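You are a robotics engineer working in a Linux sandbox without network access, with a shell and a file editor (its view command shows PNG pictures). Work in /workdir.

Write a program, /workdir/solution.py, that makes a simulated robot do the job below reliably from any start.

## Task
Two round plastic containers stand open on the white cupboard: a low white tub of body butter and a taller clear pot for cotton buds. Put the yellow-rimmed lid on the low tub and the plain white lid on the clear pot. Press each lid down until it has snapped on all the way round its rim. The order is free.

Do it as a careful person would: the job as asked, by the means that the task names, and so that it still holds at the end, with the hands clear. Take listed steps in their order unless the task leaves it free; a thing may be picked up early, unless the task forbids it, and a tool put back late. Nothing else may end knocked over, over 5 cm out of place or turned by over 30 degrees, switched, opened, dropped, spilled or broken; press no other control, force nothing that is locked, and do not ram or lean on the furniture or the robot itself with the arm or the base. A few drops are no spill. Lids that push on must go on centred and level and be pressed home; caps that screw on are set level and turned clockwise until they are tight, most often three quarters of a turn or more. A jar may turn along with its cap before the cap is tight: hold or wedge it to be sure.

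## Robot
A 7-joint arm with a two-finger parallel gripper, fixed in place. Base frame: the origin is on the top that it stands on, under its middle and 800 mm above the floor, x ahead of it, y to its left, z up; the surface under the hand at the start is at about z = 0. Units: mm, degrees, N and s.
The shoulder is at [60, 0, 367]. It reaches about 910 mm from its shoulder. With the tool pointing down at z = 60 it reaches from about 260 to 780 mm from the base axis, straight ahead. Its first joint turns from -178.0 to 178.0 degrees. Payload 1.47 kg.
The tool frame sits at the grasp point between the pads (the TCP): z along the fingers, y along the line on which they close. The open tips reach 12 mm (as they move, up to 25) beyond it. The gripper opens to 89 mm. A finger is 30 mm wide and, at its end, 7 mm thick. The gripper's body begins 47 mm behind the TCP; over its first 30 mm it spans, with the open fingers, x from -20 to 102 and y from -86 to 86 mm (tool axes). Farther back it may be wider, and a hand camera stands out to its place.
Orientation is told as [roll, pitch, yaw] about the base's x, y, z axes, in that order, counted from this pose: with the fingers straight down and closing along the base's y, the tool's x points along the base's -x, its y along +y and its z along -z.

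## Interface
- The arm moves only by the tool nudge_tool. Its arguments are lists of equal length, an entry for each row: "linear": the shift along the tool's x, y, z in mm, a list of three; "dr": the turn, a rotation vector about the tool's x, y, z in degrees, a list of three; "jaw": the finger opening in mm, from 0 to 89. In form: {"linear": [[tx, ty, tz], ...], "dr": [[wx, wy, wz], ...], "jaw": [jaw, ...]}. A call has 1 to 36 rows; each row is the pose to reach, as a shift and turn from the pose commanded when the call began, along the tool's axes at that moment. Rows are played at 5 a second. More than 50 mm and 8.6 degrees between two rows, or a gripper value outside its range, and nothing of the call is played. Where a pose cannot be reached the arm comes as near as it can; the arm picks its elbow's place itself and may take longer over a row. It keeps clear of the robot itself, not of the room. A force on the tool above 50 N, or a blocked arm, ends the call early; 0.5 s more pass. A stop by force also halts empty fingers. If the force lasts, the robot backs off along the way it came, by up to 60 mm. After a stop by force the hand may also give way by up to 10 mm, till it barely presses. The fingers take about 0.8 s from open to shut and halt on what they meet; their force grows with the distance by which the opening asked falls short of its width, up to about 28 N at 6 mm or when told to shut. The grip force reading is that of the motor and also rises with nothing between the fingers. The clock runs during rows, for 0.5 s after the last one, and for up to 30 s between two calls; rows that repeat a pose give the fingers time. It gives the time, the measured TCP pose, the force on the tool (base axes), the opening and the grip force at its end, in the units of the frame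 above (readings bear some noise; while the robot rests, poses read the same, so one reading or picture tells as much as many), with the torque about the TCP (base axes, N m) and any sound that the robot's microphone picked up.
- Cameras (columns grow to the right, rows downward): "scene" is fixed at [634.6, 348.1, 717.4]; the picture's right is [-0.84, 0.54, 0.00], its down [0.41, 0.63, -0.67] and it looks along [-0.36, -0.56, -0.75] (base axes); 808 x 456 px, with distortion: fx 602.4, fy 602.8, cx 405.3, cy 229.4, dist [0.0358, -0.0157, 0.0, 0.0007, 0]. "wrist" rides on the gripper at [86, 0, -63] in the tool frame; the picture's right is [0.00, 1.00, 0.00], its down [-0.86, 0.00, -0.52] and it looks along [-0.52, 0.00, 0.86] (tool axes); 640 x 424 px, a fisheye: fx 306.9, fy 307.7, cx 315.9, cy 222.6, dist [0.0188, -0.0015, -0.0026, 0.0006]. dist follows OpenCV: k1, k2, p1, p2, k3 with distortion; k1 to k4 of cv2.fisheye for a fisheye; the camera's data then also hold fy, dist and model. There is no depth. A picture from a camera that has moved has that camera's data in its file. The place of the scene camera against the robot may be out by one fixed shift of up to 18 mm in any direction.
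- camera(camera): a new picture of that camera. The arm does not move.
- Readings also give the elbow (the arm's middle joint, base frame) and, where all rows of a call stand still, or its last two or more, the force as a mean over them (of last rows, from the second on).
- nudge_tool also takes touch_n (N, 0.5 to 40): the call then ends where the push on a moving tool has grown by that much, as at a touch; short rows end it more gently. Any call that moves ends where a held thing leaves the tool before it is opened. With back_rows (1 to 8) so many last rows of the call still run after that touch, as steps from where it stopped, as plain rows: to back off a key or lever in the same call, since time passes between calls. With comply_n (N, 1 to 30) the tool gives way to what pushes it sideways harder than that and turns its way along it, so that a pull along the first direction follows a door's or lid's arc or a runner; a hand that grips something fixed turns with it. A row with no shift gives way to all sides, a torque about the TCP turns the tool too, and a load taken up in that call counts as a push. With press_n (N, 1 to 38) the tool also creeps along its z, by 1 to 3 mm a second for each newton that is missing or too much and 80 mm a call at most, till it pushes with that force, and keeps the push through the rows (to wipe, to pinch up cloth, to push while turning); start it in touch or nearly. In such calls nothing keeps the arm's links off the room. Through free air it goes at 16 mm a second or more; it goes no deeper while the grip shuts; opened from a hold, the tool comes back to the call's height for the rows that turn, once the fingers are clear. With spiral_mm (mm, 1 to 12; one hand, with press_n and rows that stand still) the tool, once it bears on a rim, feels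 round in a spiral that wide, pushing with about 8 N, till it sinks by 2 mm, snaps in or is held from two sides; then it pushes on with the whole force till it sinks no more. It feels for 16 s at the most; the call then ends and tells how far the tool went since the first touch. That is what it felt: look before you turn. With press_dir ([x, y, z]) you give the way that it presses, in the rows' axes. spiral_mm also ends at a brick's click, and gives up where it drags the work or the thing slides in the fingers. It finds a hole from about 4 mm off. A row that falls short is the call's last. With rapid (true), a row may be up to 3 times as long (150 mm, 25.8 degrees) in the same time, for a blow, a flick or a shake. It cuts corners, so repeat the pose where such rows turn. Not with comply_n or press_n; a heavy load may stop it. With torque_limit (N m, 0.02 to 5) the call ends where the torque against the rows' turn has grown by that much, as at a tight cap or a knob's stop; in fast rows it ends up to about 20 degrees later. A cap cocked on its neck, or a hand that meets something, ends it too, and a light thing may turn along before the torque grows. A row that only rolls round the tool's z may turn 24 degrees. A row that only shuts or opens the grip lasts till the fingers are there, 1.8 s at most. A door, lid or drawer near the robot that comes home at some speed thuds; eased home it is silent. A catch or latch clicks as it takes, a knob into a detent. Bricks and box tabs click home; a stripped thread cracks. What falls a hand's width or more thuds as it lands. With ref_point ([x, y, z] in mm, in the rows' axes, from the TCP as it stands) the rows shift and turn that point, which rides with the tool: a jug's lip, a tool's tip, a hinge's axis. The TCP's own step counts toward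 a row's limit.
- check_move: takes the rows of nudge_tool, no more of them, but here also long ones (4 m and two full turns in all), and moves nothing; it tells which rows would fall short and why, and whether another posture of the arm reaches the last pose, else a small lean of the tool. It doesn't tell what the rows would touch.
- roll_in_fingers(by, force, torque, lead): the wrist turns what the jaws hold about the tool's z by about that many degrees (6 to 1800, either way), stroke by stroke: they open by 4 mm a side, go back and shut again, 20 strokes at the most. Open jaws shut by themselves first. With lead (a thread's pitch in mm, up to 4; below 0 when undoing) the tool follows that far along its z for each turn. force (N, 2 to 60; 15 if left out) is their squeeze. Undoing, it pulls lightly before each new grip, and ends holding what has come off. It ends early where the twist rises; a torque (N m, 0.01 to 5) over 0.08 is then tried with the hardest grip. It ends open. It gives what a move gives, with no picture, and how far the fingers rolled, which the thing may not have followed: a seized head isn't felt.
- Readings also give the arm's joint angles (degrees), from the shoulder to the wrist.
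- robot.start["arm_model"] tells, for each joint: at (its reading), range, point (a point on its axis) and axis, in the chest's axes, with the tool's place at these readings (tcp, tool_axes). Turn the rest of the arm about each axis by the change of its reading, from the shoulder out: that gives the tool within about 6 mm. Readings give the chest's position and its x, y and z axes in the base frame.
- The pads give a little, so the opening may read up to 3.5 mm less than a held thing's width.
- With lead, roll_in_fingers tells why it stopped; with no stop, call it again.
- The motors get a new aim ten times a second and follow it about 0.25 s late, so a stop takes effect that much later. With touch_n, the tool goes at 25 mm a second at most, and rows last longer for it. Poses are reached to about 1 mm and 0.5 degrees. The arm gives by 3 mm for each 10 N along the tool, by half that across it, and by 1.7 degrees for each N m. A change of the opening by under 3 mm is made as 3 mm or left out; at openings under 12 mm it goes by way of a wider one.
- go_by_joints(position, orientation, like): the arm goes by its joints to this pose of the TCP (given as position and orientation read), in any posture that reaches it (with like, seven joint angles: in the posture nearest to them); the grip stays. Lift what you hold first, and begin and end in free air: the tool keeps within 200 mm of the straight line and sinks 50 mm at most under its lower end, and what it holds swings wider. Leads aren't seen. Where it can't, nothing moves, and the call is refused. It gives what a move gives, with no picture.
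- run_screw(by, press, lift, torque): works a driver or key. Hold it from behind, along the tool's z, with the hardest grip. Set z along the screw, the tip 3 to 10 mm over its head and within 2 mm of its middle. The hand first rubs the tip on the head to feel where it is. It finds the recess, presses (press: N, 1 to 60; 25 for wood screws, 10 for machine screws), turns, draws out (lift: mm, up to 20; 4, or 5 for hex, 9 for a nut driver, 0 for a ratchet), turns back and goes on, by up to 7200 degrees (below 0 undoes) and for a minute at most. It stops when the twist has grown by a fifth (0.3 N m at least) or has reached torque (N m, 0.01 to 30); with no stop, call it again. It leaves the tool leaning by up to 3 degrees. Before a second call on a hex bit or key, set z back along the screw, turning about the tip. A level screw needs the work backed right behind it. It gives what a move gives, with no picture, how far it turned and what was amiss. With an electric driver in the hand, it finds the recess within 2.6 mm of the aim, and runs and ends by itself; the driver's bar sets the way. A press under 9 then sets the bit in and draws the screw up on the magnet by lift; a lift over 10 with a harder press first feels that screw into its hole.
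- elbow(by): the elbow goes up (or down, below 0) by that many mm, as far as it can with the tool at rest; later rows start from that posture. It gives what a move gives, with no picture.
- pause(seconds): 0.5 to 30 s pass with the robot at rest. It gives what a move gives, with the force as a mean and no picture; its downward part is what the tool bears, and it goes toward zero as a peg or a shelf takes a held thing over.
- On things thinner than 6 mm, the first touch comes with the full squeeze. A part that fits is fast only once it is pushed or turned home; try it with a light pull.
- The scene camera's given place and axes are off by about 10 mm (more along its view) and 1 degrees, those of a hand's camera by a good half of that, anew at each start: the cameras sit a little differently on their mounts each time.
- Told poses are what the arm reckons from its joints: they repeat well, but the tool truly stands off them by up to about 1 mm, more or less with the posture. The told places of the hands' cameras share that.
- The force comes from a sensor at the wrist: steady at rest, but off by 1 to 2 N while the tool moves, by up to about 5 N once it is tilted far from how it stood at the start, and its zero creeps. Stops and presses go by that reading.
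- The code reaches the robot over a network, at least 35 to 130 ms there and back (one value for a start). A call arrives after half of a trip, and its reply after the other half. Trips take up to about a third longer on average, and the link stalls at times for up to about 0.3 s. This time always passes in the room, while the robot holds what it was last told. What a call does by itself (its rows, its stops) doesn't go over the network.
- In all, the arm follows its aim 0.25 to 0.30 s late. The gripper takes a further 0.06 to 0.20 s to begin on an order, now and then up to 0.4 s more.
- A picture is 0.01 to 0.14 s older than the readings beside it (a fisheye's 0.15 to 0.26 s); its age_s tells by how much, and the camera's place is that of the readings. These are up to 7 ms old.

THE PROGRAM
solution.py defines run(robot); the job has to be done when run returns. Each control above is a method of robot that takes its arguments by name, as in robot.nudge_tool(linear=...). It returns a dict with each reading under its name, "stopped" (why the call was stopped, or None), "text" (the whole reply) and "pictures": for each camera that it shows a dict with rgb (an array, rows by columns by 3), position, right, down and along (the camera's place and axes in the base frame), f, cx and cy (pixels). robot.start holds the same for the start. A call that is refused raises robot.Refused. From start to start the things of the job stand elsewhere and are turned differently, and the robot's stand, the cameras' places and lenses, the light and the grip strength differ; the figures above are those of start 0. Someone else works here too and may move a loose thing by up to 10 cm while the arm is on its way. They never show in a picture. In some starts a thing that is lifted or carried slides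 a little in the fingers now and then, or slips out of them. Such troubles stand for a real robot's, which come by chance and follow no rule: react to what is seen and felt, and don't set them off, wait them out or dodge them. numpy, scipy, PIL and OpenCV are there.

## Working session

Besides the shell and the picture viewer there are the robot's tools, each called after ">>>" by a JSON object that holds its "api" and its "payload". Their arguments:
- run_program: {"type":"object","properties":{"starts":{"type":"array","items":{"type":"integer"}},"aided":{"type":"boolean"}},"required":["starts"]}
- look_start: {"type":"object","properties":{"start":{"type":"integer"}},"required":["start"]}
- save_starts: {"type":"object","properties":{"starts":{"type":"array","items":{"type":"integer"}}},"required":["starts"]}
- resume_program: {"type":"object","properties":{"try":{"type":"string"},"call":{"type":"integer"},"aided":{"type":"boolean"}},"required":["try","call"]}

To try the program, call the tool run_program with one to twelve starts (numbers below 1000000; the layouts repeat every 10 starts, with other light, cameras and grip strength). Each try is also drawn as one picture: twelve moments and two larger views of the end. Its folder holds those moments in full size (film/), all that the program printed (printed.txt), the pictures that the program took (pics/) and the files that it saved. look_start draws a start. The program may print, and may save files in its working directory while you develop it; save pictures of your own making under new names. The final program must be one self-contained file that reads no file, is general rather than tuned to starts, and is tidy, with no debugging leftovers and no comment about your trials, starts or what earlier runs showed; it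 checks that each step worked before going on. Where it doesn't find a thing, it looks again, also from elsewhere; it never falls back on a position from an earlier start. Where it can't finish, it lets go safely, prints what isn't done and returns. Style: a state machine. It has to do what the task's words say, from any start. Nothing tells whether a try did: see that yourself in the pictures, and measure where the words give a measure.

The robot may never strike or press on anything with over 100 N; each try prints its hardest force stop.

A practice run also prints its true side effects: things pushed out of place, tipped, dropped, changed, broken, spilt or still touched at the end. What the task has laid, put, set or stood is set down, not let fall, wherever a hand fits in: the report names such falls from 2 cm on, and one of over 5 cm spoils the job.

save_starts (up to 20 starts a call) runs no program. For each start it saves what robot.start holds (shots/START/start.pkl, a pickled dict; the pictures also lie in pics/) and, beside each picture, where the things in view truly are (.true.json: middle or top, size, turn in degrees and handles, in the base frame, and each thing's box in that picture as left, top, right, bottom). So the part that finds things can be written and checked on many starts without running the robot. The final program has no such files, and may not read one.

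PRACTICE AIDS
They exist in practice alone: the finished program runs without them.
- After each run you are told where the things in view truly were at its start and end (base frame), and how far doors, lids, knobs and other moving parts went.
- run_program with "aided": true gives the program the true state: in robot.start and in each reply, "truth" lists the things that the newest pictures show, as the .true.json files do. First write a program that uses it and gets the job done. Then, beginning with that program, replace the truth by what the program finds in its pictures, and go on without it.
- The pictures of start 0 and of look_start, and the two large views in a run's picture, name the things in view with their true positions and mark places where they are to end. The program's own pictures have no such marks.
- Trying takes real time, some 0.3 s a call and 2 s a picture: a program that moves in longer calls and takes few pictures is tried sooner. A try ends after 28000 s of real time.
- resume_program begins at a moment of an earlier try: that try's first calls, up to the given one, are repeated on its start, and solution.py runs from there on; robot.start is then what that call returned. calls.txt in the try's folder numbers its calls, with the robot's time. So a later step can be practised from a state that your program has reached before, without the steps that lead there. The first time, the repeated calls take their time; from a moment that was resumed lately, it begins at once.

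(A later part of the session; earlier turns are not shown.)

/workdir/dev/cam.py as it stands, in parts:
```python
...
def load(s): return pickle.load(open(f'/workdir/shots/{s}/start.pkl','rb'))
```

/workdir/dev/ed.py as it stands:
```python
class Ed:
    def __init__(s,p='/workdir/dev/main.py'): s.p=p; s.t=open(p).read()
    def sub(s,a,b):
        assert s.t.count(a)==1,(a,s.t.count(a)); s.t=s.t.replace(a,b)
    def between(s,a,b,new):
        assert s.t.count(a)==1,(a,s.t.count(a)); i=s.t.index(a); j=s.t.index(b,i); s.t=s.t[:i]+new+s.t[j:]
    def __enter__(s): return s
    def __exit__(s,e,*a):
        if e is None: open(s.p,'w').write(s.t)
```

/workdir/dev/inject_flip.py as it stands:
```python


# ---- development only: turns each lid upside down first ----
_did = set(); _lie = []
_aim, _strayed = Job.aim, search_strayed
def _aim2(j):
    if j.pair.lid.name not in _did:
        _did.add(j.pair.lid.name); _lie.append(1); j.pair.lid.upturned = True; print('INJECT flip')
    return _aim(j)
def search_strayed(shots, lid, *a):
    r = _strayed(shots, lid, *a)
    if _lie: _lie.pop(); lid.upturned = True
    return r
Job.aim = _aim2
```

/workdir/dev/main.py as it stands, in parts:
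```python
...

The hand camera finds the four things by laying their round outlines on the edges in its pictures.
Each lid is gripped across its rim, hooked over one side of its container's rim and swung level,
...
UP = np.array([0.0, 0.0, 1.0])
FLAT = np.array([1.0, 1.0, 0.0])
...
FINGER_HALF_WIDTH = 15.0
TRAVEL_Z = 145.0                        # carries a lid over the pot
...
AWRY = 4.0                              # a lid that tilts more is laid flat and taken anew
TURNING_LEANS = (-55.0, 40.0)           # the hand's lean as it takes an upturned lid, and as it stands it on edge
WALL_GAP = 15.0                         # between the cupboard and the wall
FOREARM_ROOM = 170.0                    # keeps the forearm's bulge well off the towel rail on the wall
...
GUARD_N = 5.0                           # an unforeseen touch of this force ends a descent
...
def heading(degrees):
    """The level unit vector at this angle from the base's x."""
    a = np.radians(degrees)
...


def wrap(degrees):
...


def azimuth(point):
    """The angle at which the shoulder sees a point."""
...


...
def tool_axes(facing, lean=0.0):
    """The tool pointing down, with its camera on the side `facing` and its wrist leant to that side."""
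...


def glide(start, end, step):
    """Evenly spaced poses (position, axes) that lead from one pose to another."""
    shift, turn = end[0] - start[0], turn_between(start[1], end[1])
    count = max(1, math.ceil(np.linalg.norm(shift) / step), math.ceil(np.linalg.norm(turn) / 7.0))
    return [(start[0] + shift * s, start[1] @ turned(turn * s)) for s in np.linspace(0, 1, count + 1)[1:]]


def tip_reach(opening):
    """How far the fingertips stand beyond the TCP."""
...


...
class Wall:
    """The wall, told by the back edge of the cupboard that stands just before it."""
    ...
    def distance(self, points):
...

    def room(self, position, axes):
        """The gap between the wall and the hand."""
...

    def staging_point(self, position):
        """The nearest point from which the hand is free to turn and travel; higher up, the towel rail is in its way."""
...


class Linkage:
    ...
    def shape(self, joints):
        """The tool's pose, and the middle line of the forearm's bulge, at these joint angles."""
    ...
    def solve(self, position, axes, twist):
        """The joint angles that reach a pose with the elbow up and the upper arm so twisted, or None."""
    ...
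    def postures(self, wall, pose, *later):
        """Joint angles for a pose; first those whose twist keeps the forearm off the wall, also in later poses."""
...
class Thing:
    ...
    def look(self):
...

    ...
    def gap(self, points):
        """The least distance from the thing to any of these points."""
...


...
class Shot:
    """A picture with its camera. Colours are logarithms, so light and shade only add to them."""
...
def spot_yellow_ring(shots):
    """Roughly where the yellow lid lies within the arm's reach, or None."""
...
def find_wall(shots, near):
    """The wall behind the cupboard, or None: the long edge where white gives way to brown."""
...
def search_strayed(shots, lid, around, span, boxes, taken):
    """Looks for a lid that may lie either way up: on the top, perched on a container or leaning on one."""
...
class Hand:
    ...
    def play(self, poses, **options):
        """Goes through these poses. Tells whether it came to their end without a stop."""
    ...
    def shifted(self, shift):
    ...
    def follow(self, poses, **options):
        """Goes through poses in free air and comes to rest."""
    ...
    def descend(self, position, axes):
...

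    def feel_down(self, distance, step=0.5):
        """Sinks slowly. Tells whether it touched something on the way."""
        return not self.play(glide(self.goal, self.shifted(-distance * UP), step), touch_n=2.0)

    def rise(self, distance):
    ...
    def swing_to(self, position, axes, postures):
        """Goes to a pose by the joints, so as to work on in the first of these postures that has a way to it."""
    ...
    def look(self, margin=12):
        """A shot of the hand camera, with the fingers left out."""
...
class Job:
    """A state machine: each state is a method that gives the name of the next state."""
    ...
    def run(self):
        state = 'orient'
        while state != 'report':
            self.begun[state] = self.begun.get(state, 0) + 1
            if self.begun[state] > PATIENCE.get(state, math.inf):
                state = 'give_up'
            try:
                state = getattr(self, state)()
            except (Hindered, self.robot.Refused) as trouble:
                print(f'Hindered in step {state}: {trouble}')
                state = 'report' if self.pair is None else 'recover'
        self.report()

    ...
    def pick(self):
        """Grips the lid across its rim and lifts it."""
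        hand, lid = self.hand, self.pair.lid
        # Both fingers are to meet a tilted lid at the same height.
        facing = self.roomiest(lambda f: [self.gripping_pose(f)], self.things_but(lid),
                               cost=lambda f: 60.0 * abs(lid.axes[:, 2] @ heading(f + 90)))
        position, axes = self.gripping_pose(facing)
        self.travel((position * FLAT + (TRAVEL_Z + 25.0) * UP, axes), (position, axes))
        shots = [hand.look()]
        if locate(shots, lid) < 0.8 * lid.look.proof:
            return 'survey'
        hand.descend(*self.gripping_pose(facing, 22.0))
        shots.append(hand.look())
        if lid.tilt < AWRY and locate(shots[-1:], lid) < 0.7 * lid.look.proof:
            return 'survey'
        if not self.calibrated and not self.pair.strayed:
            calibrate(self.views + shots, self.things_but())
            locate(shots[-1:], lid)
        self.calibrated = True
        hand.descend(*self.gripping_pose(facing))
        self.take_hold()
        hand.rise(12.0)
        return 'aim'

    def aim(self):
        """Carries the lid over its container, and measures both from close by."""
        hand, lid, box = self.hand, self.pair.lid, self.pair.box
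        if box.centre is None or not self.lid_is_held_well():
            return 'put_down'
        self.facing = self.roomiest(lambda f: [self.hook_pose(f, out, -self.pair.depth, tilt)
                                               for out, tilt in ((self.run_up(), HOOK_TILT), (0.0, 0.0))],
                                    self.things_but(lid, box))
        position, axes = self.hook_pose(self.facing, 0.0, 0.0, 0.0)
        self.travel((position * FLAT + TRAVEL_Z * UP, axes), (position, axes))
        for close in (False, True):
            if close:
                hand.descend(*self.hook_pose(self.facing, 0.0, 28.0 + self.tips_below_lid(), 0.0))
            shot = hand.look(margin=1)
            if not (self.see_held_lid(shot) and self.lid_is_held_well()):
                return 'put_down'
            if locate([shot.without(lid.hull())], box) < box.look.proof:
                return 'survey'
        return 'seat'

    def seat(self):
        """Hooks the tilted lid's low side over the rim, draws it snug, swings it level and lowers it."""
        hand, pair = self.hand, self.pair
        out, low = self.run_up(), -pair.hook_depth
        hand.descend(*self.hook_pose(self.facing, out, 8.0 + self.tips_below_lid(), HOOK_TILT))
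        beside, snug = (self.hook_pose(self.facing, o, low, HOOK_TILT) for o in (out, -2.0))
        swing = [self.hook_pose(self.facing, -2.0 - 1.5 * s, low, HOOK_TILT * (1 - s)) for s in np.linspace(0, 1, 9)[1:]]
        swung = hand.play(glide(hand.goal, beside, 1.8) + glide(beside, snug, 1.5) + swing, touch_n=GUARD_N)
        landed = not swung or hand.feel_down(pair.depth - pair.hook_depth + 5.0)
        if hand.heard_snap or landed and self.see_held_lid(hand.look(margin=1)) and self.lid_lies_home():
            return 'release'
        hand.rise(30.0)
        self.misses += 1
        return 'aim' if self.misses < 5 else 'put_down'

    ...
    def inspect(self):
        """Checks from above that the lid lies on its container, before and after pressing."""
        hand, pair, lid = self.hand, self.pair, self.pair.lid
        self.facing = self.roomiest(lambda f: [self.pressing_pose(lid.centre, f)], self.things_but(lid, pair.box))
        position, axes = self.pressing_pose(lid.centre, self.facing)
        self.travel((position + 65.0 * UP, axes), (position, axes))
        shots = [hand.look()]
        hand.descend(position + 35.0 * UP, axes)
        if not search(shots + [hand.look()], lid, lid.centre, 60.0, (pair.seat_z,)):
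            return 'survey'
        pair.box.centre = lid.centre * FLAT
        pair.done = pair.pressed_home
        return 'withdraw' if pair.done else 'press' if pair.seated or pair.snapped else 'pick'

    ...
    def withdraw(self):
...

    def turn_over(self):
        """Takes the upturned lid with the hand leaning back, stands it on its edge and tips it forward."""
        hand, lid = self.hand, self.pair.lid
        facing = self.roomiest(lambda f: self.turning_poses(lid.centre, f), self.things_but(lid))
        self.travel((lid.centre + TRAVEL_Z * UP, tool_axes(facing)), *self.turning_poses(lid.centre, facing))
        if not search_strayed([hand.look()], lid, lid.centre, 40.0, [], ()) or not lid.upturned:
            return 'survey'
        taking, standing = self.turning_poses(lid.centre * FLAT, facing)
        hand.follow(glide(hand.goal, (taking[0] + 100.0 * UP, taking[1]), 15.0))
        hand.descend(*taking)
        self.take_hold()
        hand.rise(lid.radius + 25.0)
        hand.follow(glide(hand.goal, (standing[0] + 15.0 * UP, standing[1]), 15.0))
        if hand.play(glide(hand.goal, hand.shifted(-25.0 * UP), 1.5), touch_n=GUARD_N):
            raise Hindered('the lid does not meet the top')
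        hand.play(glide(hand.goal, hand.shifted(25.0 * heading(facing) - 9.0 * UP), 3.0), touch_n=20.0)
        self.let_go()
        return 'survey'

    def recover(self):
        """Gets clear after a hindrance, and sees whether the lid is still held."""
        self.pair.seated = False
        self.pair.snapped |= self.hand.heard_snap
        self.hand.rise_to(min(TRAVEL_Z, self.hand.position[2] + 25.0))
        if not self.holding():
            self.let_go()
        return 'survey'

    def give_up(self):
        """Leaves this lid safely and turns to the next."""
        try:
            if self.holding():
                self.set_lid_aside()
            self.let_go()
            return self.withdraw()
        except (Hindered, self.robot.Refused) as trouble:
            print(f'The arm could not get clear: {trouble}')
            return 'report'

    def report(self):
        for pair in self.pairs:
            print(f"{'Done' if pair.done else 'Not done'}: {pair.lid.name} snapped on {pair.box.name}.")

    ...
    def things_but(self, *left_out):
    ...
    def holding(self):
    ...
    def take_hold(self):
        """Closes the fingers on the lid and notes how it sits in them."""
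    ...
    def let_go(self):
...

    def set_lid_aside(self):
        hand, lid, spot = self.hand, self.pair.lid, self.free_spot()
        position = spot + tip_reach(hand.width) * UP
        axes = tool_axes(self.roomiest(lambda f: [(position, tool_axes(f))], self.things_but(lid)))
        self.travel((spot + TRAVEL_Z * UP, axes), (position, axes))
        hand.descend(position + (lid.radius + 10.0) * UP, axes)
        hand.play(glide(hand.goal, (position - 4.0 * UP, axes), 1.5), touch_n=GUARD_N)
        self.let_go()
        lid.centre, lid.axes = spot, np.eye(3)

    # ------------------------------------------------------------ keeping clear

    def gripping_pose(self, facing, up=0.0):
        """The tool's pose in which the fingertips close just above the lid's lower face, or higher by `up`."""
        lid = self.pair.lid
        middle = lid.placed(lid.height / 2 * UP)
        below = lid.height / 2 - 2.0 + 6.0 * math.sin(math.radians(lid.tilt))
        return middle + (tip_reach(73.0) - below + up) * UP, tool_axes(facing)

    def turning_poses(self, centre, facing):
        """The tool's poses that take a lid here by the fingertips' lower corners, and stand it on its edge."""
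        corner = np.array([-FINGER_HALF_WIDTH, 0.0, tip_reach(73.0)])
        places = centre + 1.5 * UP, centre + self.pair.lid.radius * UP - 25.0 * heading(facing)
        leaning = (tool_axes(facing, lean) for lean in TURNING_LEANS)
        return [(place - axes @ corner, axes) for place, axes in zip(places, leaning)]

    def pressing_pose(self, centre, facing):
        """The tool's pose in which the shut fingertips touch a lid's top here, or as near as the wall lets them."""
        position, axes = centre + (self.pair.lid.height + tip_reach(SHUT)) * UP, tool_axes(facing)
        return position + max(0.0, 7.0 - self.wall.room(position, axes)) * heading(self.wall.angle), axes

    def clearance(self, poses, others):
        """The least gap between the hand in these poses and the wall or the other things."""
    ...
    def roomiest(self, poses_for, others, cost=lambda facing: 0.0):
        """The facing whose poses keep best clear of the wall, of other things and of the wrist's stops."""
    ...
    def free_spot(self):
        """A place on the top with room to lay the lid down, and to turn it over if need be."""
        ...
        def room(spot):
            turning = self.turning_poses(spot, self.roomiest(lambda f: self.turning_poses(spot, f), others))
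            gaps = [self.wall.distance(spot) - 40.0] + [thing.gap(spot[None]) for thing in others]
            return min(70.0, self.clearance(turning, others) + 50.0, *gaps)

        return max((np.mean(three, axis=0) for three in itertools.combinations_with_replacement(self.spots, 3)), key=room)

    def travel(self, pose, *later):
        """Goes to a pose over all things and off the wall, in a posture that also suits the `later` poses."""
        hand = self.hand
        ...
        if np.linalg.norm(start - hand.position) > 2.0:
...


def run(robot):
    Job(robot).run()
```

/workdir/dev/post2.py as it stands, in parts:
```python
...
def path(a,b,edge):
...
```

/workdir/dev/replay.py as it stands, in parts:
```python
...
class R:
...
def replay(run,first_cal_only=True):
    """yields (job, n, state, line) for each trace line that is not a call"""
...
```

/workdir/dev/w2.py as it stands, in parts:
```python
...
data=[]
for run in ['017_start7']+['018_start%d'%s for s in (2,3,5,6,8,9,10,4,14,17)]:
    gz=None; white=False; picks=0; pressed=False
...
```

>>> {"api": "run_program", "payload": {"starts": [1006], "aided": true}}

```text
start 1006: the program ran to its end; ended at 351 s after 194 calls; force stops 0; side effects: none; picture: runs/023_start1006/film.png
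truly, at the start (base frame, mm): body butter jar middle [619.0, 102.0, 25.0], turned -78.0 degrees; cotton bud pot middle [644.0, 2.0, 46.0], turned 122.0 degrees; lid middle [450.0, -100.0, 5.0], turned 180.0 degrees; cotton bud pot cap middle [450.0, 50.0, 6.0], turned 180.0 degrees
truly, at the end (base frame, mm): body butter jar middle [618.0, 98.0, 25.0], turned -78.0 degrees; cotton bud pot middle [645.0, -1.0, 46.0], turned 123.0 degrees; cotton bud pot cap middle [645.0, -1.0, 88.0], turned -180.0 degrees; cotton bud middle [666.0, -8.0, 39.0], turned 69.0 degrees; cotton bud middle [667.0, 5.0, 40.0], turned 105.0 degrees; cotton bud middle [658.0, -19.0, 39.0], turned 33.0 degrees; cotton bud middle [659.0, 16.0, 40.0], turned 141.0 degrees; cotton bud middle [643.0, -24.0, 40.0], turned -3.0 degrees; cotton bud middle [646.0, 22.0, 40.0], turned 177.0 degrees; cotton bud middle [630.0, -18.0, 39.0], turned -39.0 degrees; cotton bud middle [632.0, 18.0, 40.0], turned -147.0 degrees; cotton bud middle [622.0, -6.0, 40.0], turned -75.0 degrees; cotton bud middle [623.0, 7.0, 40.0], turned -111.0 degrees; lid middle [618.0, 98.0, 48.0], turned 180.0 degrees; oil warmer switch middle [924.0, 2.0, -10.0], turned to -12.0 degrees (shut -12.0, open 12.0); warming cup middle [947.0, 136.0, -20.0], turned 60.0 degrees
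truly, parts that move: oil warmer switch turns from -12 (shut) to 12 (open) degrees: -12 at the start, -12 to -12 on the way, -12 at the end; left cupboard door turns from 0 (shut) to 108 (open) degrees: 0 at the start, 0 to 0 on the way, 0 at the end
orie surv pick aim put_ turn reco surv pick aim seat rele insp pres insp surv pick aim put_ turn reco surv pick aim seat rele insp pres insp | rail 2 | t 351.1
INJECT flip
Hindered in step turn_over: stopped in row 8: the arm was blocked (forearm on something outside); the commanded pose is 
Done: the yellow-rimmed lid snapped on the low tub.
Done: the white lid snapped on the clear pot.
```

```bash
cd /workdir; python dev/tr.py 023_start1006 18 34 j | cut -c1-230; grep -A12 "STATE turn_over" runs/023_start1006/trace.txt | tail -8 | cut -c1-220
```

```text
   locate yellow-rimmed lid [ 451.4 -101.4    0. ] sup 0.81
   calibrate [-5.22,-0.13,2.48,-0.15,-0.34,0.35]
   locate yellow-rimmed lid [ 450.5 -100.1    0. ] sup 0.90
#19 descend   t36 [450.1,-100.2,20.1] [-0.1,0.0,-89.1]   tw-16 rail56 J[8,32,-16,137,39,13,-134] el[261,13,585]
#20 set_jaw   t37 [450.1,-100.3,20.3] [-0.1,0.0,-89.1]   tw-16 rail56 J[8,32,-16,137,39,13,-134] el[261,13,585]
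#21 rise      t38 [450.2,-99.8,32.3] [-0.1,0.0,-89.2]   tw-18 rail59 J[10,30,-18,138,37,15,-133] el[253,16,593]
INJECT flip
STATE aim
STATE put_down
   roomiest 91 wall 90.0 room 90 things 53
#22 travel    t41 [450.0,-99.9,145.2] [-0.1,0.0,-89.1]   tw-40 rail85 J[26,9,-39,142,12,30,-114] el[155,10,648]
#23 swing_to  t42 [450.2,-100.9,144.9] [-0.1,0.0,-89.2]   tw-40 rail85 J[26,9,-39,142,12,30,-114] el[155,10,648]
#24 travel    t43 [450.3,-100.8,144.9] [-0.1,0.0,-89.1]   tw-40 rail85 J[26,9,-39,142,12,30,-114] el[155,10,648]
#25 descend   t48 [450.4,-100.0,64.4] [-0.1,0.0,-89.1]   tw-26 rail73 J[16,25,-26,140,33,19,-129] el[227,26,611]
#26 set_lid_a t55 [451.4,-101.0,20.5] [-0.1,-0.1,-89.2] STOP row 33: the force on the tool changed by as much   tw-18 ra J[10,33,-17,137,41,14,-136] el[263,20,583]
#27 set_jaw   t56 [450.4,-100.4,20.4] [-0.1,-0.1,-89.2]   tw-18 rail61 J[10,33,-17,137,41,14,-136] el[262,20,585]
STATE turn_over
   roomiest 21 wall 90.0 room 25 things 25
#28 travel    t58 [448.9,-100.0,145.1] [-0.1,-0.1,-89.2]   tw-40 rail85 J[27,9,-40,142,12,30,-114] el[153,10,649]
#29 swing_to  t61 [450.2,-100.4,145.2] [-0.1,0.0,-159.1]   tw-44 rail90 J[31,10,-44,142,14,30,-46] el[157,16,648]
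#30 travel    t62 [450.1,-100.3,145.1] [-0.1,0.0,-158.9]   tw-44 rail90 J[31,10,-44,142,14,30,-46] el[157,16,648]
#32 turn_over t65 [445.8,-103.5,123.9] [-0.2,54.9,-159.1]   tw-32 rail20 J[0,14,-31,154,118,54,-161] el[177,-26,638]
#33 descend   t68 [448.0,-94.3,105.6] [0.3,55.5,-158.8] STOP row 8: the arm was blocked (forearm on something   tw-30 ra J[0,19,-29,154,123,57,-165] el[201,-25,628]
Hindered in step turn_over: row 8: the arm was blocked (forearm on something outside); the commanded pose is now the measured one
STATE recover
#34 rise      t70 [447.8,-94.3,130.4] [0.4,55.5,-158.8]   tw-31 rail25 J[1,12,-30,155,120,53,-162] el[169,-24,643]
   . #128 camera jar[618, 98, 25]/0 pot[644, 2, 46]/0 cap[450, -101, 6]/0 lid[618, 98, 48]/0
   search_strayed white lid [ 451.2 -101.     0. ] tilt 0 upturned False sup 0.85
   . #129 turn_over t238 [445.6, -103.3, 123.9] [0.2, 55.1, -159.0] F [0.5, -4.0, 0.6] w 88.7   tw-32 rail20
   . #130 descend   t241 [449.5, -103.8, 97.9] [0.8, 55.8, -158.6] F [0.1, -4.5, 0.6] w 88.7 STOP stopped in row 8: the arm was blocked (forearm on something   tw-30 rail2
Hindered in step turn_over: stopped in row 8: the arm was blocked (forearm on something outside); the commanded pose is now the measured one
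STATE recover
   . #131 rise      t242 [449.4, -105.1, 121.6] [0.8, 55.7, -158.6] F [-0.3, -4.2, 0.3] w 88.7   tw-31 rail17
   . #132 set_jaw   t243 [449.4, -105.2, 121.6] [0.8, 55.7, -158.6] F [-0.2, -4.2, 0.2] w 88.7   tw-31 rail17
```

```bash
cd /workdir/dev; python - <<'E'
from replay import *
log=pickle.load(open(f'/workdir/runs/023_start1006/log.pkl','rb')); r=R(); r.start=log[0][2]; j=Job(r); j.pair=j.pairs[0]
W=Wall(90,np.array([450,-235.,0])); L=j.linkage
def rail(q):
    if q is None: return '   -   '
    b=L.shape(q)[2]; bb=np.linspace(*b,4); return '%3.0f/%3.0f'%(W.distance(b).min(),(np.hypot(W.distance(bb)-55,bb[:,2]-524)-53).min())
for spot in ((450,-100),(450,-50),(450,0),(400,-50),(520,-50),(450,50)):
    for f in (-30,-15,0,20,45):
        ps=j.turning_poses(np.array([*spot,0.]),f)
        print(spot,'%3d'%f,' | '.join(' '.join(rail(L.solve(*p,tw)) for p in ps) for tw in (0,-18,-35)), 'room %.0f'%min(W.room(*p) for p in ps), L.solve(*ps[0],-18).round())
E
```

```text
(450, -100) -30 158/109  57/-28 | 261/181 109/  4 | 360/298 166/ 59 room 24 [ 27.  70. -18. 150.  27. -76.  40.]
(450, -100) -15  86/ 83  78/-17 | 175/121 131/ 24 | 275/233 186/ 79 room 56 [ 11.  72. -18. 148.   6. -90.  25.]
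(450, -100)   0  24/ 77  99/ -3 |  94/ 75 150/ 43 | 183/160 208/100 room 64 [ -5.  71. -18. 145. -19. -94.   7.]
(450, -100)  20  17/-33 122/ 15 |  64/-33 174/ 66 | 125/ 26 235/127 room 28 [ -13.   38.  -18.  147.  130.   65. -174.]
(450, -100)  45 -12/-18 144/ 36 |  27/-47 196/ 89 |  76/-15 260/152 room -44 [ -20.   41.  -18.  135.   98.   66. -172.]
(450, -50) -30 231/161  88/-15 | 337/248 140/ 32 | 429/353 195/ 87 room 74 [ 43.  69. -18. 150.  37. -67.  46.]
(450, -50) -15 154/114 106/  1 | 260/185 157/ 49 | 362/311 213/105 room 106 [ 27.  73. -18. 150.  17. -86.  35.]
(450, -50)   0  79/ 84 124/ 18 | 170/121 176/ 68 | 270/233 234/126 room 114 [ 10.  73. -18. 148.  -6. -95.  16.]
(450, -50)  20  -0/ 73 147/ 40 | 108/  5 201/ 93 | 182/ 79 261/153 room 78 [  -3.   37.  -18.  151.  140.   67. -175.]
(450, -50)  45  20/-38 171/ 63 |  64/-32 224/117 | 118/ 18 287/180 room 6 [ -12.   40.  -18.  140.  106.   65. -174.]
(450, 0) -30 225/118 114/  7 | 397/303 165/ 57 | 477/384 221/113 room 124 [ 57.  67. -18. 149.  47. -57.  47.]
(450, 0) -15 230/165 131/ 24 | 337/252 183/ 75 | 432/366 240/132 room 156 [ 43.  71. -18. 151.  27. -78.  42.]
(450, 0)   0 149/114 149/ 43 | 254/183 202/ 94 | 355/306 260/152 room 164 [ 25.  74. -18. 149.   6. -93.  26.]
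(450, 0)  20  54/ 72 174/ 66 | 140/ 97 227/119 | 238/201 287/179 room 128 [  4.  72. -18. 145. -28. -94.   0.]
(450, 0)  45  57/-42 199/ 91 | 105/  3 252/145 | 166/ 63 314/206 room 56 [  -3.   39.  -18.  144.  115.   65. -175.]
(400, -50) -30 246/185  87/-19 | 381/298 139/ 31 | 469/419 196/ 89 room 74 [ 52.  75. -18. 157.  39. -69.  59.]
(400, -50) -15 150/136 106/ -2 | 280/224 157/ 50 | 432/439 215/108 room 106 [ 32.  80. -18. 155.  21. -94.  43.]
(400, -50)   0  63/109 123/ 15 | 254/307 176/ 69 | 305/303 236/129 room 114 [ -35. -132.  -18.  249.   35.   18.  -58.]
(400, -50)  20  34/-42 146/ 38 |  87/-13 199/ 93 | 163/ 64 261/154 room 78 [  -8.   37.  -18.  157.  136.   71. -181.]
(400, -50)  45   7/-28 169/ 63 |  47/-41 221/116 |  99/  2 284/178 room 6 [ -17.   38.  -18.  146.  104.   66. -180.]
(520, -50) -30 220/143  89/  7 | 303/211 135/ 36 | 387/294 183/ 81 room 74 [ 35.  65. -18. 140.  36. -60.  34.]
(520, -50) -15 157/ 99 106/ 24 | 239/156 151/ 54 | 323/246 200/ 98 room 106 [ 23.  67. -18. 142.  14. -75.  28.]
(520, -50)   0  94/ 67 124/ 41 | 169/101 171/ 72 | 247/185 221/119 room 114 [  9.  68. -18. 140.  -8. -82.  16.]
(520, -50)  20  19/ 57 149/ 56 | 130/ 26 198/ 95 | 201/ 97 252/147 room 78 [   2.   40.  -18.  140.  142.   60. -168.]
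(520, -50)  45  36/-45 173/ 70 |  83/-14 225/118 | 140/ 40 284/177 room 6 [  -7.   43.  -18.  130.  108.   63. -166.]
(450, 50) -30 265/157 140/ 32 | 321/214 192/ 84 | 498/402 248/140 room 174 [  49.   39.  -18.  144. -121.   46.  188.]
(450, 50) -15 303/223 156/ 49 | 399/307 209/101 | 479/394 265/157 room 206 [ 57.  69. -18. 150.  36. -67.  46.]
(450, 50)   0 225/164 175/ 68 | 329/247 228/120 | 424/362 285/177 room 214 [ 41.  73. -18. 150.  16. -86.  34.]
(450, 50)  20 119/ 93 201/ 94 | 219/153 254/146 | 316/266 312/204 room 178 [ 19.  73. -18. 146. -15. -96.   9.]
(450, 50)  45  98/ -9 228/120 | 153/ 46 280/172 | 221/115 339/231 room 106 [   7.   38.  -18.  147.  125.   66. -175.]
```

```bash
cd /workdir/dev; python - <<'E'
from ed import Ed
with Ed() as e:
    e.between("    def turn_over(self):","    def recover(self):",'''    def turn_over(self):
        """Takes the upturned lid with the hand leaning back, stands it on its edge and tips it forward."""
        hand, lid = self.hand, self.pair.lid
        hand.rise(60.0)
        if not search_strayed([hand.look()], lid, lid.centre, 40.0, [], ()) or not lid.upturned:
            return 'survey'
        taking, standing = self.turning_poses(lid.centre * FLAT)
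        self.come_over(*taking)
        hand.descend(*taking)
        self.take_hold()
        self.come_over(*standing)
        self.lower_lid(*standing)
        forward = hand.axes[:, 0] * FLAT / np.linalg.norm(hand.axes[:2, 0])
        hand.play(glide(hand.goal, hand.shifted(25.0 * forward - 9.0 * UP), 3.0), touch_n=20.0)
        self.let_go()
        return 'survey'

''')
    e.between("    def set_lid_aside(self):","    # ------------------------------------------------------------ keeping clear",'''    def lower_lid(self, position, axes):
        """Goes down towards a pose until the lid or the fingers meet the top."""
        self.hand.descend(position + (self.pair.lid.radius + 10.0) * UP, axes)
        self.hand.play(glide(self.hand.goal, (position - 6.0 * UP, axes), 1.5), touch_n=GUARD_N)

    def set_lid_aside(self):
        lid, spot = self.pair.lid, self.free_spot()
        position = spot + tip_reach(self.hand.width) * UP
        axes = tool_axes(self.roomiest(lambda f: [(position, tool_axes(f))], self.things_but(lid)))
        self.come_over(position, axes)
        self.lower_lid(position, axes)
        self.let_go()
        lid.centre, lid.axes = spot, np.eye(3)

''')
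    e.between("    def turning_poses(self","    def pressing_pose(",'''    def turning_poses(self, centre):
        """The tool's poses that take a lid here and stand it on its edge, both with the wrist leant off the wall."""
        others, corner = self.things_but(self.pair.lid), np.array([-FINGER_HALF_WIDTH, 0.0, tip_reach(73.0)])

        def leaning(place, facing, lean):
            choices = [tool_axes(facing + turn, lean) for turn in sorted(range(-60, 61, 10), key=abs)]
            poses = [(place - axes @ corner, axes) for axes in choices]
            return max(poses, key=lambda pose: min(20.0, self.clearance([pose], others)))

        on_edge = centre + self.pair.lid.radius * UP - 30.0 * heading(self.wall.angle)
        return leaning(centre + 1.5 * UP, self.wall.angle + 180, -BACK_LEAN), leaning(on_edge, self.wall.angle, FORE_LEAN)

''')
    e.sub("""TURNING_LEANS = (-55.0, 40.0)           # the hand's lean as it takes an upturned lid, and as it stands it on edge
""","""BACK_LEAN, FORE_LEAN = 55.0, 40.0       # of the hand as it takes an upturned lid, and as it stands it on edge
""")
    e.sub("""            turning = self.turning_poses(spot, self.roomiest(lambda f: self.turning_poses(spot, f), others))
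            gaps = [self.wall.distance(spot) - 40.0] + [thing.gap(spot[None]) for thing in others]
            return min(70.0, self.clearance(turning, others) + 50.0, *gaps)
""","""            gaps = [self.wall.distance(spot) - 70.0] + [thing.gap(spot[None]) for thing in others]
            return min(self.clearance(self.turning_poses(spot), others) + 60.0, *gaps)
""")
    e.sub("""        self.travel((position * FLAT + TRAVEL_Z * UP, axes), (position, axes))
        for close""","""        self.come_over(position, axes)
        for close""")
    e.sub("""        self.travel((position * FLAT + (TRAVEL_Z + 25.0) * UP, axes), (position, axes))
""","""        self.come_over(position, axes, TRAVEL_Z + 25.0)
""")
    e.sub("""        self.travel((position + 65.0 * UP, axes), (position, axes))
""","""        self.come_over(position, axes, position[2] + 65.0)
""")
    e.sub('''    def travel(self, pose, *later):''','''    def come_over(self, position, axes, z=TRAVEL_Z):
        self.travel((position * FLAT + z * UP, axes), (position, axes))

    def travel(self, pose, *later):''')
E
python - <<'E'
import sys,pickle; sys.path.insert(0,'/workdir/dev')
from replay import *
N=('lid','body butter jar','cotton bud pot cap','cotton bud pot')
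def rail(j,q):
    b=j.linkage.shape(q)[2]; bb=np.linspace(*b,4); return (np.hypot(j.wall.distance(bb)-55,bb[:,2]-524)-53).min()
for k in (10,1,2,3,4,5,6,7,8,9):
    run={1:'014_start1',7:'017_start7'}.get(k,f'018_start{k}')
    for j,n,state,l in replay(run):
        if n>12: break
    sh=[Shot(p) for p in j.robot.start['pictures'].values()]
    j.middle=spot_yellow_ring(sh); j.wall=find_wall(sh,j.middle); j.ahead = azimuth(j.middle) + np.clip(wrap(j.wall.angle - azimuth(j.middle)), -120, 120)
    for nm,t in zip(N,[t for p in j.pairs for t in (p.lid,p.box)]): t.centre=np.array(j.truth[nm]['centre'])*FLAT
    j.spots=[t.centre for t in j.things_but()]
    for p in j.pairs:
        j.pair=p; s=j.free_spot(); o=j.things_but(p.lid); ps=j.turning_poses(s); out=[]
        for x in ps:
            q=j.linkage.postures(j.wall,(x[0]*FLAT+TRAVEL_Z*UP,x[1]),x)
            out.append('f%4.0f clr %.0f %s'%(math.degrees(math.atan2(x[1][1,0],x[1][0,0]))-j.wall.angle,j.clearance([x],o),np.round(q[0]).astype(int).tolist() if q else None))
        print(k,s[:2].round(),'gap %.0f'%min(t.gap(s[None]) for t in o),' | '.join(out))
        p.lid.centre=p.box.centre+p.seat_z*UP
E
```

```text
10 [ 460. -140.] gap 85 f-130 clr 26 [2, 35, 0, 160, 37, -67, 11] | f  40 clr 21 [-4, 6, -15, 149, -120, 21, -33]
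10 [400.   0.] gap 160 f-180 clr 119 [28, 19, 0, 138, -51, 68, 158] | f   0 clr 108 [19, 9, 0, 145, -50, 53, -32]
1 [ 450. -150.] gap 113 f-150 clr 29 [-4, 10, 0, 152, -114, 46, 160] | f  20 clr 22 [-14, 7, 0, 148, -92, 32, -40]
1 [ 450. -100.] gap 94 f-140 clr 27 [2, 7, 0, 156, -119, 45, 162] | f  30 clr 23 [-8, 4, 0, 152, -98, 30, -38]
2 [ 400. -100.] gap 63 f-140 clr 8 [3, 1, 0, 165, -118, 47, 165] | f  40 clr 28 [-14, -4, 0, 162, -118, 25, -31]
2 [400.   0.] gap 110 f-180 clr 37 [28, 19, 0, 138, -52, 68, 158] | f   0 clr 26 [19, 8, 0, 145, -50, 53, -32]
3 [ 501. -138.] gap 68 f-140 clr 11 [-6, 14, 0, 146, -123, 42, 159] | f  30 clr 9 [1, 12, -15, 141, -97, 25, -42]
3 [501. -38.] gap 92 f-180 clr 42 [18, 28, 0, 123, -58, 67, 150] | f   0 clr 33 [10, 20, 0, 128, -53, 53, -40]
4 [ 450. -150.] gap 113 f-210 clr 22 [2, 30, 0, 119, -49, 73, 152] | f  20 clr 24 [-14, 7, 0, 148, -95, 31, -40]
4 [ 450. -150.] gap 134 f-190 clr 36 [3, 22, 0, 133, -65, 63, 152] | f   0 clr 44 [-8, 12, 0, 141, -70, 42, -41]
5 [424. 212.] gap 113 f-150 clr 27 [49, 12, 0, 149, -101, 49, 157] | f -30 clr 25 [45, 26, 0, 119, -38, 64, -34]
5 [389. 247.] gap 142 f-180 clr 37 [62, 24, 0, 130, -59, 66, 152] | f   0 clr 70 [53, 16, 0, 135, -55, 51, -38]
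6 [515. -66.] gap 96 f-120 clr 12 [10, 35, 0, 154, 34, -63, 7] | f -20 clr 25 [6, 28, 0, 115, -42, 63, -39]
6 [450.   0.] gap 159 f-180 clr 60 [26, 23, 0, 130, -55, 68, 154] | f   0 clr 68 [17, 14, 0, 137, -51, 53, -36]
7 [ 549. -102.] gap 97 f-170 clr 22 [8, 28, 0, 124, -75, 58, 146] | f   0 clr 38 [1, 26, 0, 120, -57, 50, -47]
7 [ 450. -100.] gap 149 f-180 clr 83 [11, 20, 0, 137, -67, 62, 153] | f   0 clr 92 [1, 12, 0, 141, -62, 46, -39]
8 [ 400. -150.] gap 113 f-150 clr 27 [-4, 4, 0, 161, -113, 48, 163] | f -30 clr 37 [-7, 17, 0, 133, -44, 58, -33]
8 [ 460. -105.] gap 98 f-150 clr 30 [5, 11, 0, 150, -101, 49, 158] | f   0 clr 33 [0, 14, 0, 138, -61, 47, -39]
9 [ 449. -139.] gap 69 f-130 clr 21 [2, 35, 0, 162, 35, -69, 12] | f  40 clr 24 [-12, 21, 15, 158, 57, -43, -187]
9 [400. -50.] gap 99 f-140 clr 28 [16, 2, 0, 164, -105, 50, 163] | f  30 clr 27 [3, -4, 0, 162, -89, 35, -35]
```

```bash
cd /workdir/dev; cat main.py shim.py inject_flip.py > ../solution.py
```

```text
(no output)
```

>>> {"api": "run_program", "payload": {"starts": [1006], "aided": true}}

```text
start 1006: the program ran to its end; ended at 294 s after 226 calls; force stops 0; side effects: cotton bud pot/cap is still touched; picture: runs/024_start1006/film.png
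truly, at the start (base frame, mm): body butter jar middle [619.0, 102.0, 25.0], turned -78.0 degrees; cotton bud pot middle [644.0, 2.0, 46.0], turned 122.0 degrees; lid middle [450.0, -100.0, 5.0], turned 180.0 degrees; cotton bud pot cap middle [450.0, 50.0, 6.0], turned 180.0 degrees
truly, at the end (base frame, mm): body butter jar middle [619.0, 98.0, 25.0], turned -78.0 degrees; cotton bud pot middle [644.0, 2.0, 46.0], turned 122.0 degrees; cotton bud pot cap middle [452.0, 0.0, 127.0], turned -180.0 degrees; cotton bud middle [622.0, -4.0, 40.0], turned -76.0 degrees; cotton bud middle [623.0, 10.0, 40.0], turned -112.0 degrees; cotton bud middle [629.0, -16.0, 40.0], turned -40.0 degrees; cotton bud middle [632.0, 21.0, 40.0], turned -148.0 degrees; lid middle [619.0, 98.0, 48.0], turned -54.0 degrees; cotton bud middle [642.0, -21.0, 40.0], turned -4.0 degrees; cotton bud middle [646.0, 25.0, 40.0], turned 176.0 degrees; cotton bud middle [656.0, -18.0, 40.0], turned 32.0 degrees; cotton bud middle [659.0, 19.0, 40.0], turned 140.0 degrees; cotton bud middle [665.0, -7.0, 40.0], turned 68.0 degrees; cotton bud middle [666.0, 7.0, 40.0], turned 104.0 degrees
truly, parts that move: oil warmer switch turns from -12 (shut) to 12 (open) degrees: -12 at the start, -12 to -12 on the way, -12 at the end; left cupboard door turns from 0 (shut) to 108 (open) degrees: 0 at the start, 0 to 0 on the way, 0 at the end
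orie surv pick aim put_ turn reco reco reco surv aim put_ turn surv pick aim seat rele insp pres insp surv pick aim put_ turn reco surv reco surv reco surv reco surv reco surv reco surv reco surv reco surv give | rail -4 | t 286.4
Hindered in step survey: the arm finds no way there
The arm could not get clear: the arm finds no way there
Done: the yellow-rimmed lid snapped on the low tub.
Not done: the white lid snapped on the clear pot.
```

```bash
cd /workdir; awk '/STATE turn_over/{c=18} c-->0' runs/024_start1006/trace.txt | grep -v roomiest | sed -e 's/the force on the tool changed by as much//' -e 's/, /,/g' | cut -c1-175; python - <<'E'
import pickle,numpy as np
np.set_printoptions(precision=0,suppress=True,linewidth=200)
log=pickle.load(open('/workdir/runs/024_start1006/log.pkl','rb'))
for n,e in enumerate(log):
    if 'turn_over' in e[3] and e[0]!='camera': print(n,e[0][:5],np.array(e[1].get('like',[])),np.array(e[2]['joint angles']),(e[2]['stopped'] or '')[:70])
E
```

```text
STATE turn_over
   . #28 rise      t57 [515.1,-66.8,79.8] [-0.1,-0.1,-89.0] F [-0.1,0.2,-0.2] w 88.7   tw-31 rail107
   . #29 camera jar[619,102,25]/0 pot[644,2,46]/0 lid[516,-67,5]/0 cap[450,50,6]/0
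   search_strayed yellow-rimmed lid [516.5 -66.7   0. ] tilt 0 upturned False sup 0.96
   . #30 travel    t59 [514.8,-66.6,144.5] [-0.1,-0.1,-89.0] F [-0.1,0.1,-0.1] w 88.7   tw-41 rail116
   . #31 swing_to  t63 [511.2,-63.7,144.7] [0.0,55.0,149.9] F [1.2,-4.3,0.6] w 88.7   tw-2 rail95
   . #32 travel    t64 [511.5,-63.9,144.9] [0.1,55.0,150.1] F [1.2,-4.1,0.8] w 88.7   tw-2 rail95
   . #33 descend   t70 [511.5,-63.4,24.1] [0.1,55.0,150.1] F [1.5,-3.9,1.0] w 88.7   tw-1 rail133
   . #34 set_jaw   t71 [511.4,-63.5,24.2] [0.1,55.1,150.1] F [1.5,-3.9,1.2] w 71.3   tw-1 rail133
   . #35 travel    t74 [511.2,-63.4,144.8] [0.1,55.0,150.1] F [1.2,-4.0,0.5] w 71.3   tw-1 rail94
   . #36 swing_to  t76 [569.4,-24.8,99.8] [0.3,27.5,-169.7] F [-0.3,-6.6,-1.8] w 71.3 STOP the arm was blocked (forearm on something outside); the comm  tw16 rail-2
Hindered in step turn_over: the arm was blocked (forearm on something outside); the commanded pose is now the measured one
STATE recover
   . #37 rise      t78 [572.8,-13.6,105.6] [0.2,28.6,-167.9] F [0.6,-0.5,0.1] w 71.3 STOP stopped in row 1: the arm was blocked (forearm on something   tw18 rail-4
Hindered in step recover: stopped in row 1: the arm was blocked (forearm on something outside); the commanded pose is now the measured one
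STATE recover
   . #38 rise      t79 [571.7,-14.7,105.3] [0.3,28.3,-168.2] F [0.1,0.2,1.3] w 71.3 STOP stopped in row 1: the arm was blocked (forearm on something   tw18 rail-1
Hindered in step recover: stopped in row 1: the arm was blocked (forearm on something outside); the commanded pose is now the measured one
STATE turn_over
   . #58 rise      t112 [515.5,-66.6,107.4] [0.0,-0.3,-89.2] F [0.1,0.2,0.2] w 88.7   tw-36 rail113
   . #59 camera jar[619,102,25]/0 pot[644,2,46]/0 lid[516,-102,5]/0 cap[450,50,6]/0
   search_strayed yellow-rimmed lid [ 516.7 -102.1    0. ] tilt 0 upturned False sup 0.99
STATE survey
   . #60 travel    t114 [515.7,-68.0,144.8] [0.0,-0.3,-89.2] F [0.2,0.1,0.2] w 88.7   tw-40 rail114
   . #61 swing_to  t116 [334.2,104.0,290.3] [0.3,0.0,-64.0] F [0.3,0.2,0.0] w 88.7   tw15 rail106
   . #62 travel    t117 [333.9,103.8,289.9] [0.1,0.1,-64.0] F [0.3,0.2,-0.2] w 88.7   tw15 rail106
   . #63 camera jar[619,102,25]/0 pot[644,2,46]/0 cap[450,50,6]/0 lid[516,-102,5]/0
   . #64 swing_to  t120 [523.9,103.7,289.6] [0.1,0.1,-124.1] F [0.2,0.3,-0.2] w 88.7   tw3 rail115
   . #65 travel    t121 [524.1,104.2,289.5] [0.2,0.2,-124.0] F [0.3,0.3,-0.1] w 88.7   tw4 rail116
   . #66 camera jar[619,102,25]/0 pot[644,2,46]/0 cap[450,50,6]/0 lid[516,-102,5]/0
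   . #67 swing_to  t124 [523.5,-6.1,290.5] [0.1,0.1,-64.0] F [-0.1,-0.1,0.0] w 88.7   tw-2 rail101
   . #68 travel    t125 [524.2,-6.1,289.8] [0.1,0.1,-64.0] F [0.2,-0.2,-0.2] w 88.7   tw-2 rail101
   . #69 camera jar[619,102,25]/0 pot[644,2,46]/0 cap[450,50,6]/0 lid[516,-102,5]/0
   . #70 swing_to  t127 [333.4,-6.0,289.7] [0.0,0.0,-124.2] F [0.3,-0.1,-0.2] w 88.7   tw13 rail123
   . #71 travel    t128 [333.7,-5.9,289.8] [0.0,-0.1,-124.0] F [0.2,-0.1,-0.2] w 88.7   tw13 rail123
   . #72 camera jar[619,102,25]/0 pot[644,2,46]/0 cap[450,50,6]/0 lid[516,-102,5]/0
STATE turn_over
   . #149 rise      t267 [450.7,0.5,80.6] [0.0,0.1,-89.2] F [-0.1,0.1,0.2] w 88.7   tw-20 rail103
   . #150 camera jar[619,98,25]/0 pot[644,2,46]/0 cap[451,0,6]/0 lid[619,98,48]/0
   search_strayed white lid [451.7   0.4   0. ] tilt 0 upturned False sup 0.84
   . #151 travel    t270 [449.8,0.3,145.4] [0.0,0.1,-89.2] F [-0.0,0.2,0.2] w 88.7   tw-27 rail99
   . #152 swing_to  t275 [451.9,6.3,145.0] [-0.2,54.8,89.9] F [1.2,-1.2,1.1] w 88.7   tw-1 rail144
   . #153 travel    t276 [451.8,6.3,144.9] [-0.1,54.7,90.0] F [1.2,-1.1,1.2] w 88.7   tw-1 rail144
   . #154 descend   t283 [451.9,6.8,24.2] [-0.1,54.7,89.9] F [1.2,-1.0,1.3] w 88.7   tw-2 rail162
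   . #155 set_jaw   t284 [451.8,6.8,24.1] [-0.1,54.7,90.0] F [1.2,-1.0,1.5] w 74.1   tw-2 rail162
   . #156 travel    t286 [451.7,6.6,145.3] [-0.1,54.7,89.9] F [1.2,-1.2,1.5] w 74.1   tw-1 rail144
   . go_by_joints REFUSED it found no way there; nothing moved
   . go_by_joints REFUSED it found no way there; nothing moved
   . go_by_joints REFUSED it found no way there; nothing moved
   . go_by_joints REFUSED it found no way there; nothing moved
   . go_by_joints REFUSED it found no way there; nothing moved
   . go_by_joints REFUSED it found no way there; nothing moved
   . go_by_joints REFUSED it found no way there; nothing moved
Hindered in step turn_over: the arm finds no way there
28 nudge [] [  25.   31.  -31.  129.   33.   29. -123.] 
30 nudge [] [  33.   21.  -41.  130.   23.   36. -116.] 
31 go_by [ 12.  36.   0. 153.  39. -61.   6.] [ 14.  36.  -2. 153.  39. -61.   7.] 
32 nudge [] [ 14.  36.  -2. 153.  39. -61.   7.] 
33 nudge [] [ 12.  63.  -1. 138.  34. -71.  15.] 
34 nudge [] [ 12.  63.  -1. 138.  34. -71.  15.] 
35 nudge [] [ 14.  36.  -1. 153.  39. -61.   7.] 
36 go_by [  6.  26.   0. 119. -47.  58. -40.] [-22.  29.  16. 140.  -5. -14. -15.] the arm was blocked (forearm on something outside); the commanded pose
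58 nudge [] [  29.   27.  -36.  130.   29.   32. -120.] 
149 nudge [] [  23.   19.  -20.  144.   20.   19. -106.] 
151 nudge [] [ 28.   6. -27. 146.   6.  29. -95.] 
152 go_by [ 25.  25.   0. 128. -52.  70. 154.] [ 26.  24.  -1. 128. -52.  69. 154.] 
153 nudge [] [ 26.  24.  -1. 128. -52.  69. 154.] 
154 nudge [] [ 26.  45.  -2. 120. -57.  61. 164.] 
155 nudge [] [ 26.  45.  -2. 120. -57.  61. 164.] 
156 nudge [] [ 26.  24.  -1. 128. -52.  69. 154.] 
```

View /workdir/runs/024_start1006/film.png

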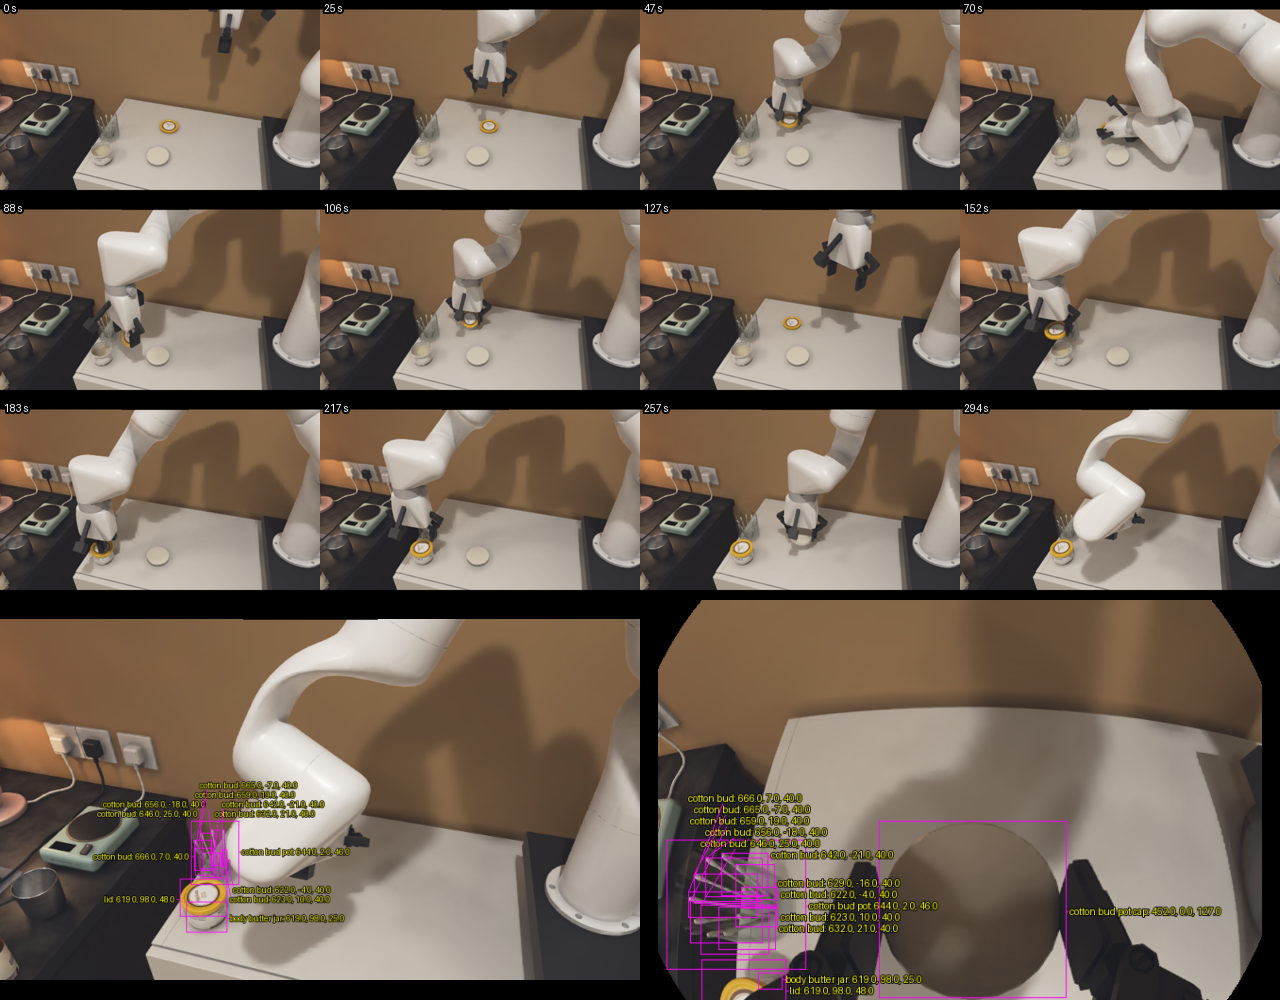

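```bash
cd /workdir/dev; python - <<'E'
from ed import Ed
with Ed() as e:
    e.sub('''def glide(start, end, step):''','''def upright(axes):
    """The tool's axes without their lean."""
    return tool_axes(math.degrees(math.atan2(axes[1, 0], axes[0, 0])))


def glide(start, end, step):''')
    e.between("    def travel(self, pose, *later):","def run(robot):",'''    def travel(self, pose, *later):
        """Goes to a pose: upright, over all things and off the wall, in a posture that also suits the `later` poses."""
        hand = self.hand
        start, end = ((self.wall.staging_point(position), upright(axes)) for position, axes in (hand.goal, pose))
        risen = hand.goal[0] * FLAT + start[0][2] * UP, hand.goal[1]
        hand.follow(glide(hand.goal, risen, 20.0) + glide(risen, start, 20.0))
        hand.swing_to(*end, self.linkage.postures(self.wall, end, *later))
        hand.follow(glide(hand.goal, pose, 15.0))


''')
    e.sub("range(-60, 61, 10)","range(-40, 41, 10)")
    e.between("    def give_up(self):","    def report(self):",'''    def give_up(self):
        """Leaves this lid safely and turns to the next."""
        try:
            if self.holding():
                self.set_lid_aside()
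        except Hindered:
            self.hand.feel_down(self.hand.position[2], step=2.0, force=GUARD_N)
        self.let_go()
        return self.withdraw()

''')
    e.sub("state = 'report' if self.pair is None else 'recover'","state = 'report' if state in ('orient', 'give_up') else 'recover'")
    e.sub('''    def feel_down(self, distance, step=0.5):
        """Sinks slowly. Tells whether it touched something on the way."""
        return not self.play(glide(self.goal, self.shifted(-distance * UP), step), touch_n=2.0)''','''    def feel_down(self, distance, step, force):
        """Sinks slowly. Tells whether it touched something on the way."""
        return not self.play(glide(self.goal, self.shifted(-distance * UP), step), touch_n=force)''')
    e.sub("hand.feel_down(pair.depth - pair.hook_depth + 5.0)","hand.feel_down(pair.depth - pair.hook_depth + 5.0, step=0.5, force=2.0)")
    e.sub("""        self.hand.descend(position + (self.pair.lid.radius + 10.0) * UP, axes)
        self.hand.play(glide(self.hand.goal, (position - 6.0 * UP, axes), 1.5), touch_n=GUARD_N)
""","""        radius = self.pair.lid.radius
        self.hand.descend(position + (radius + 10.0) * UP, axes)
        self.hand.feel_down(radius + 16.0, step=1.5, force=GUARD_N)
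""")
    e.sub("""        self.come_over(*standing)
""","""        self.come_over(*standing, TRAVEL_Z + 25.0)
""")
E
cat main.py shim.py inject_flip.py > ../solution.py
```

```text
(no output)
```

>>> {"api": "run_program", "payload": {"starts": [1006], "aided": true}}

```text
start 1006: the program ran to its end; ended at 1131 s after 587 calls; force stops 0; side effects: cotton bud pot/cap tipped; picture: runs/025_start1006/film.png
truly, at the start (base frame, mm): body butter jar middle [619.0, 102.0, 25.0], turned -78.0 degrees; cotton bud pot middle [644.0, 2.0, 46.0], turned 122.0 degrees; lid middle [450.0, -100.0, 5.0], turned 180.0 degrees; cotton bud pot cap middle [450.0, 50.0, 6.0], turned 180.0 degrees
truly, at the end (base frame, mm): 
truly, parts that move: oil warmer switch turns from -12 (shut) to 12 (open) degrees: -12 at the start, -12 to -12 on the way, -12 at the end; left cupboard door turns from 0 (shut) to 108 (open) degrees: 0 at the start, 0 to 0 on the way, 0 at the end
orie surv pick aim put_ turn surv pick aim put_ turn surv pick aim seat rele insp pres insp surv pick aim put_ turn surv pick surv pick aim seat aim put_ surv pick aim put_ surv pick aim seat aim surv aim put_ surv pick surv pick aim put_ surv pick surv pick aim put_ surv pick aim put_ surv pick surv pick surv give | rail 56 | t 1131.2
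INJECT flip
INJECT flip
Done: the yellow-rimmed lid snapped on the low tub.
Not done: the white lid snapped on the clear pot.
```

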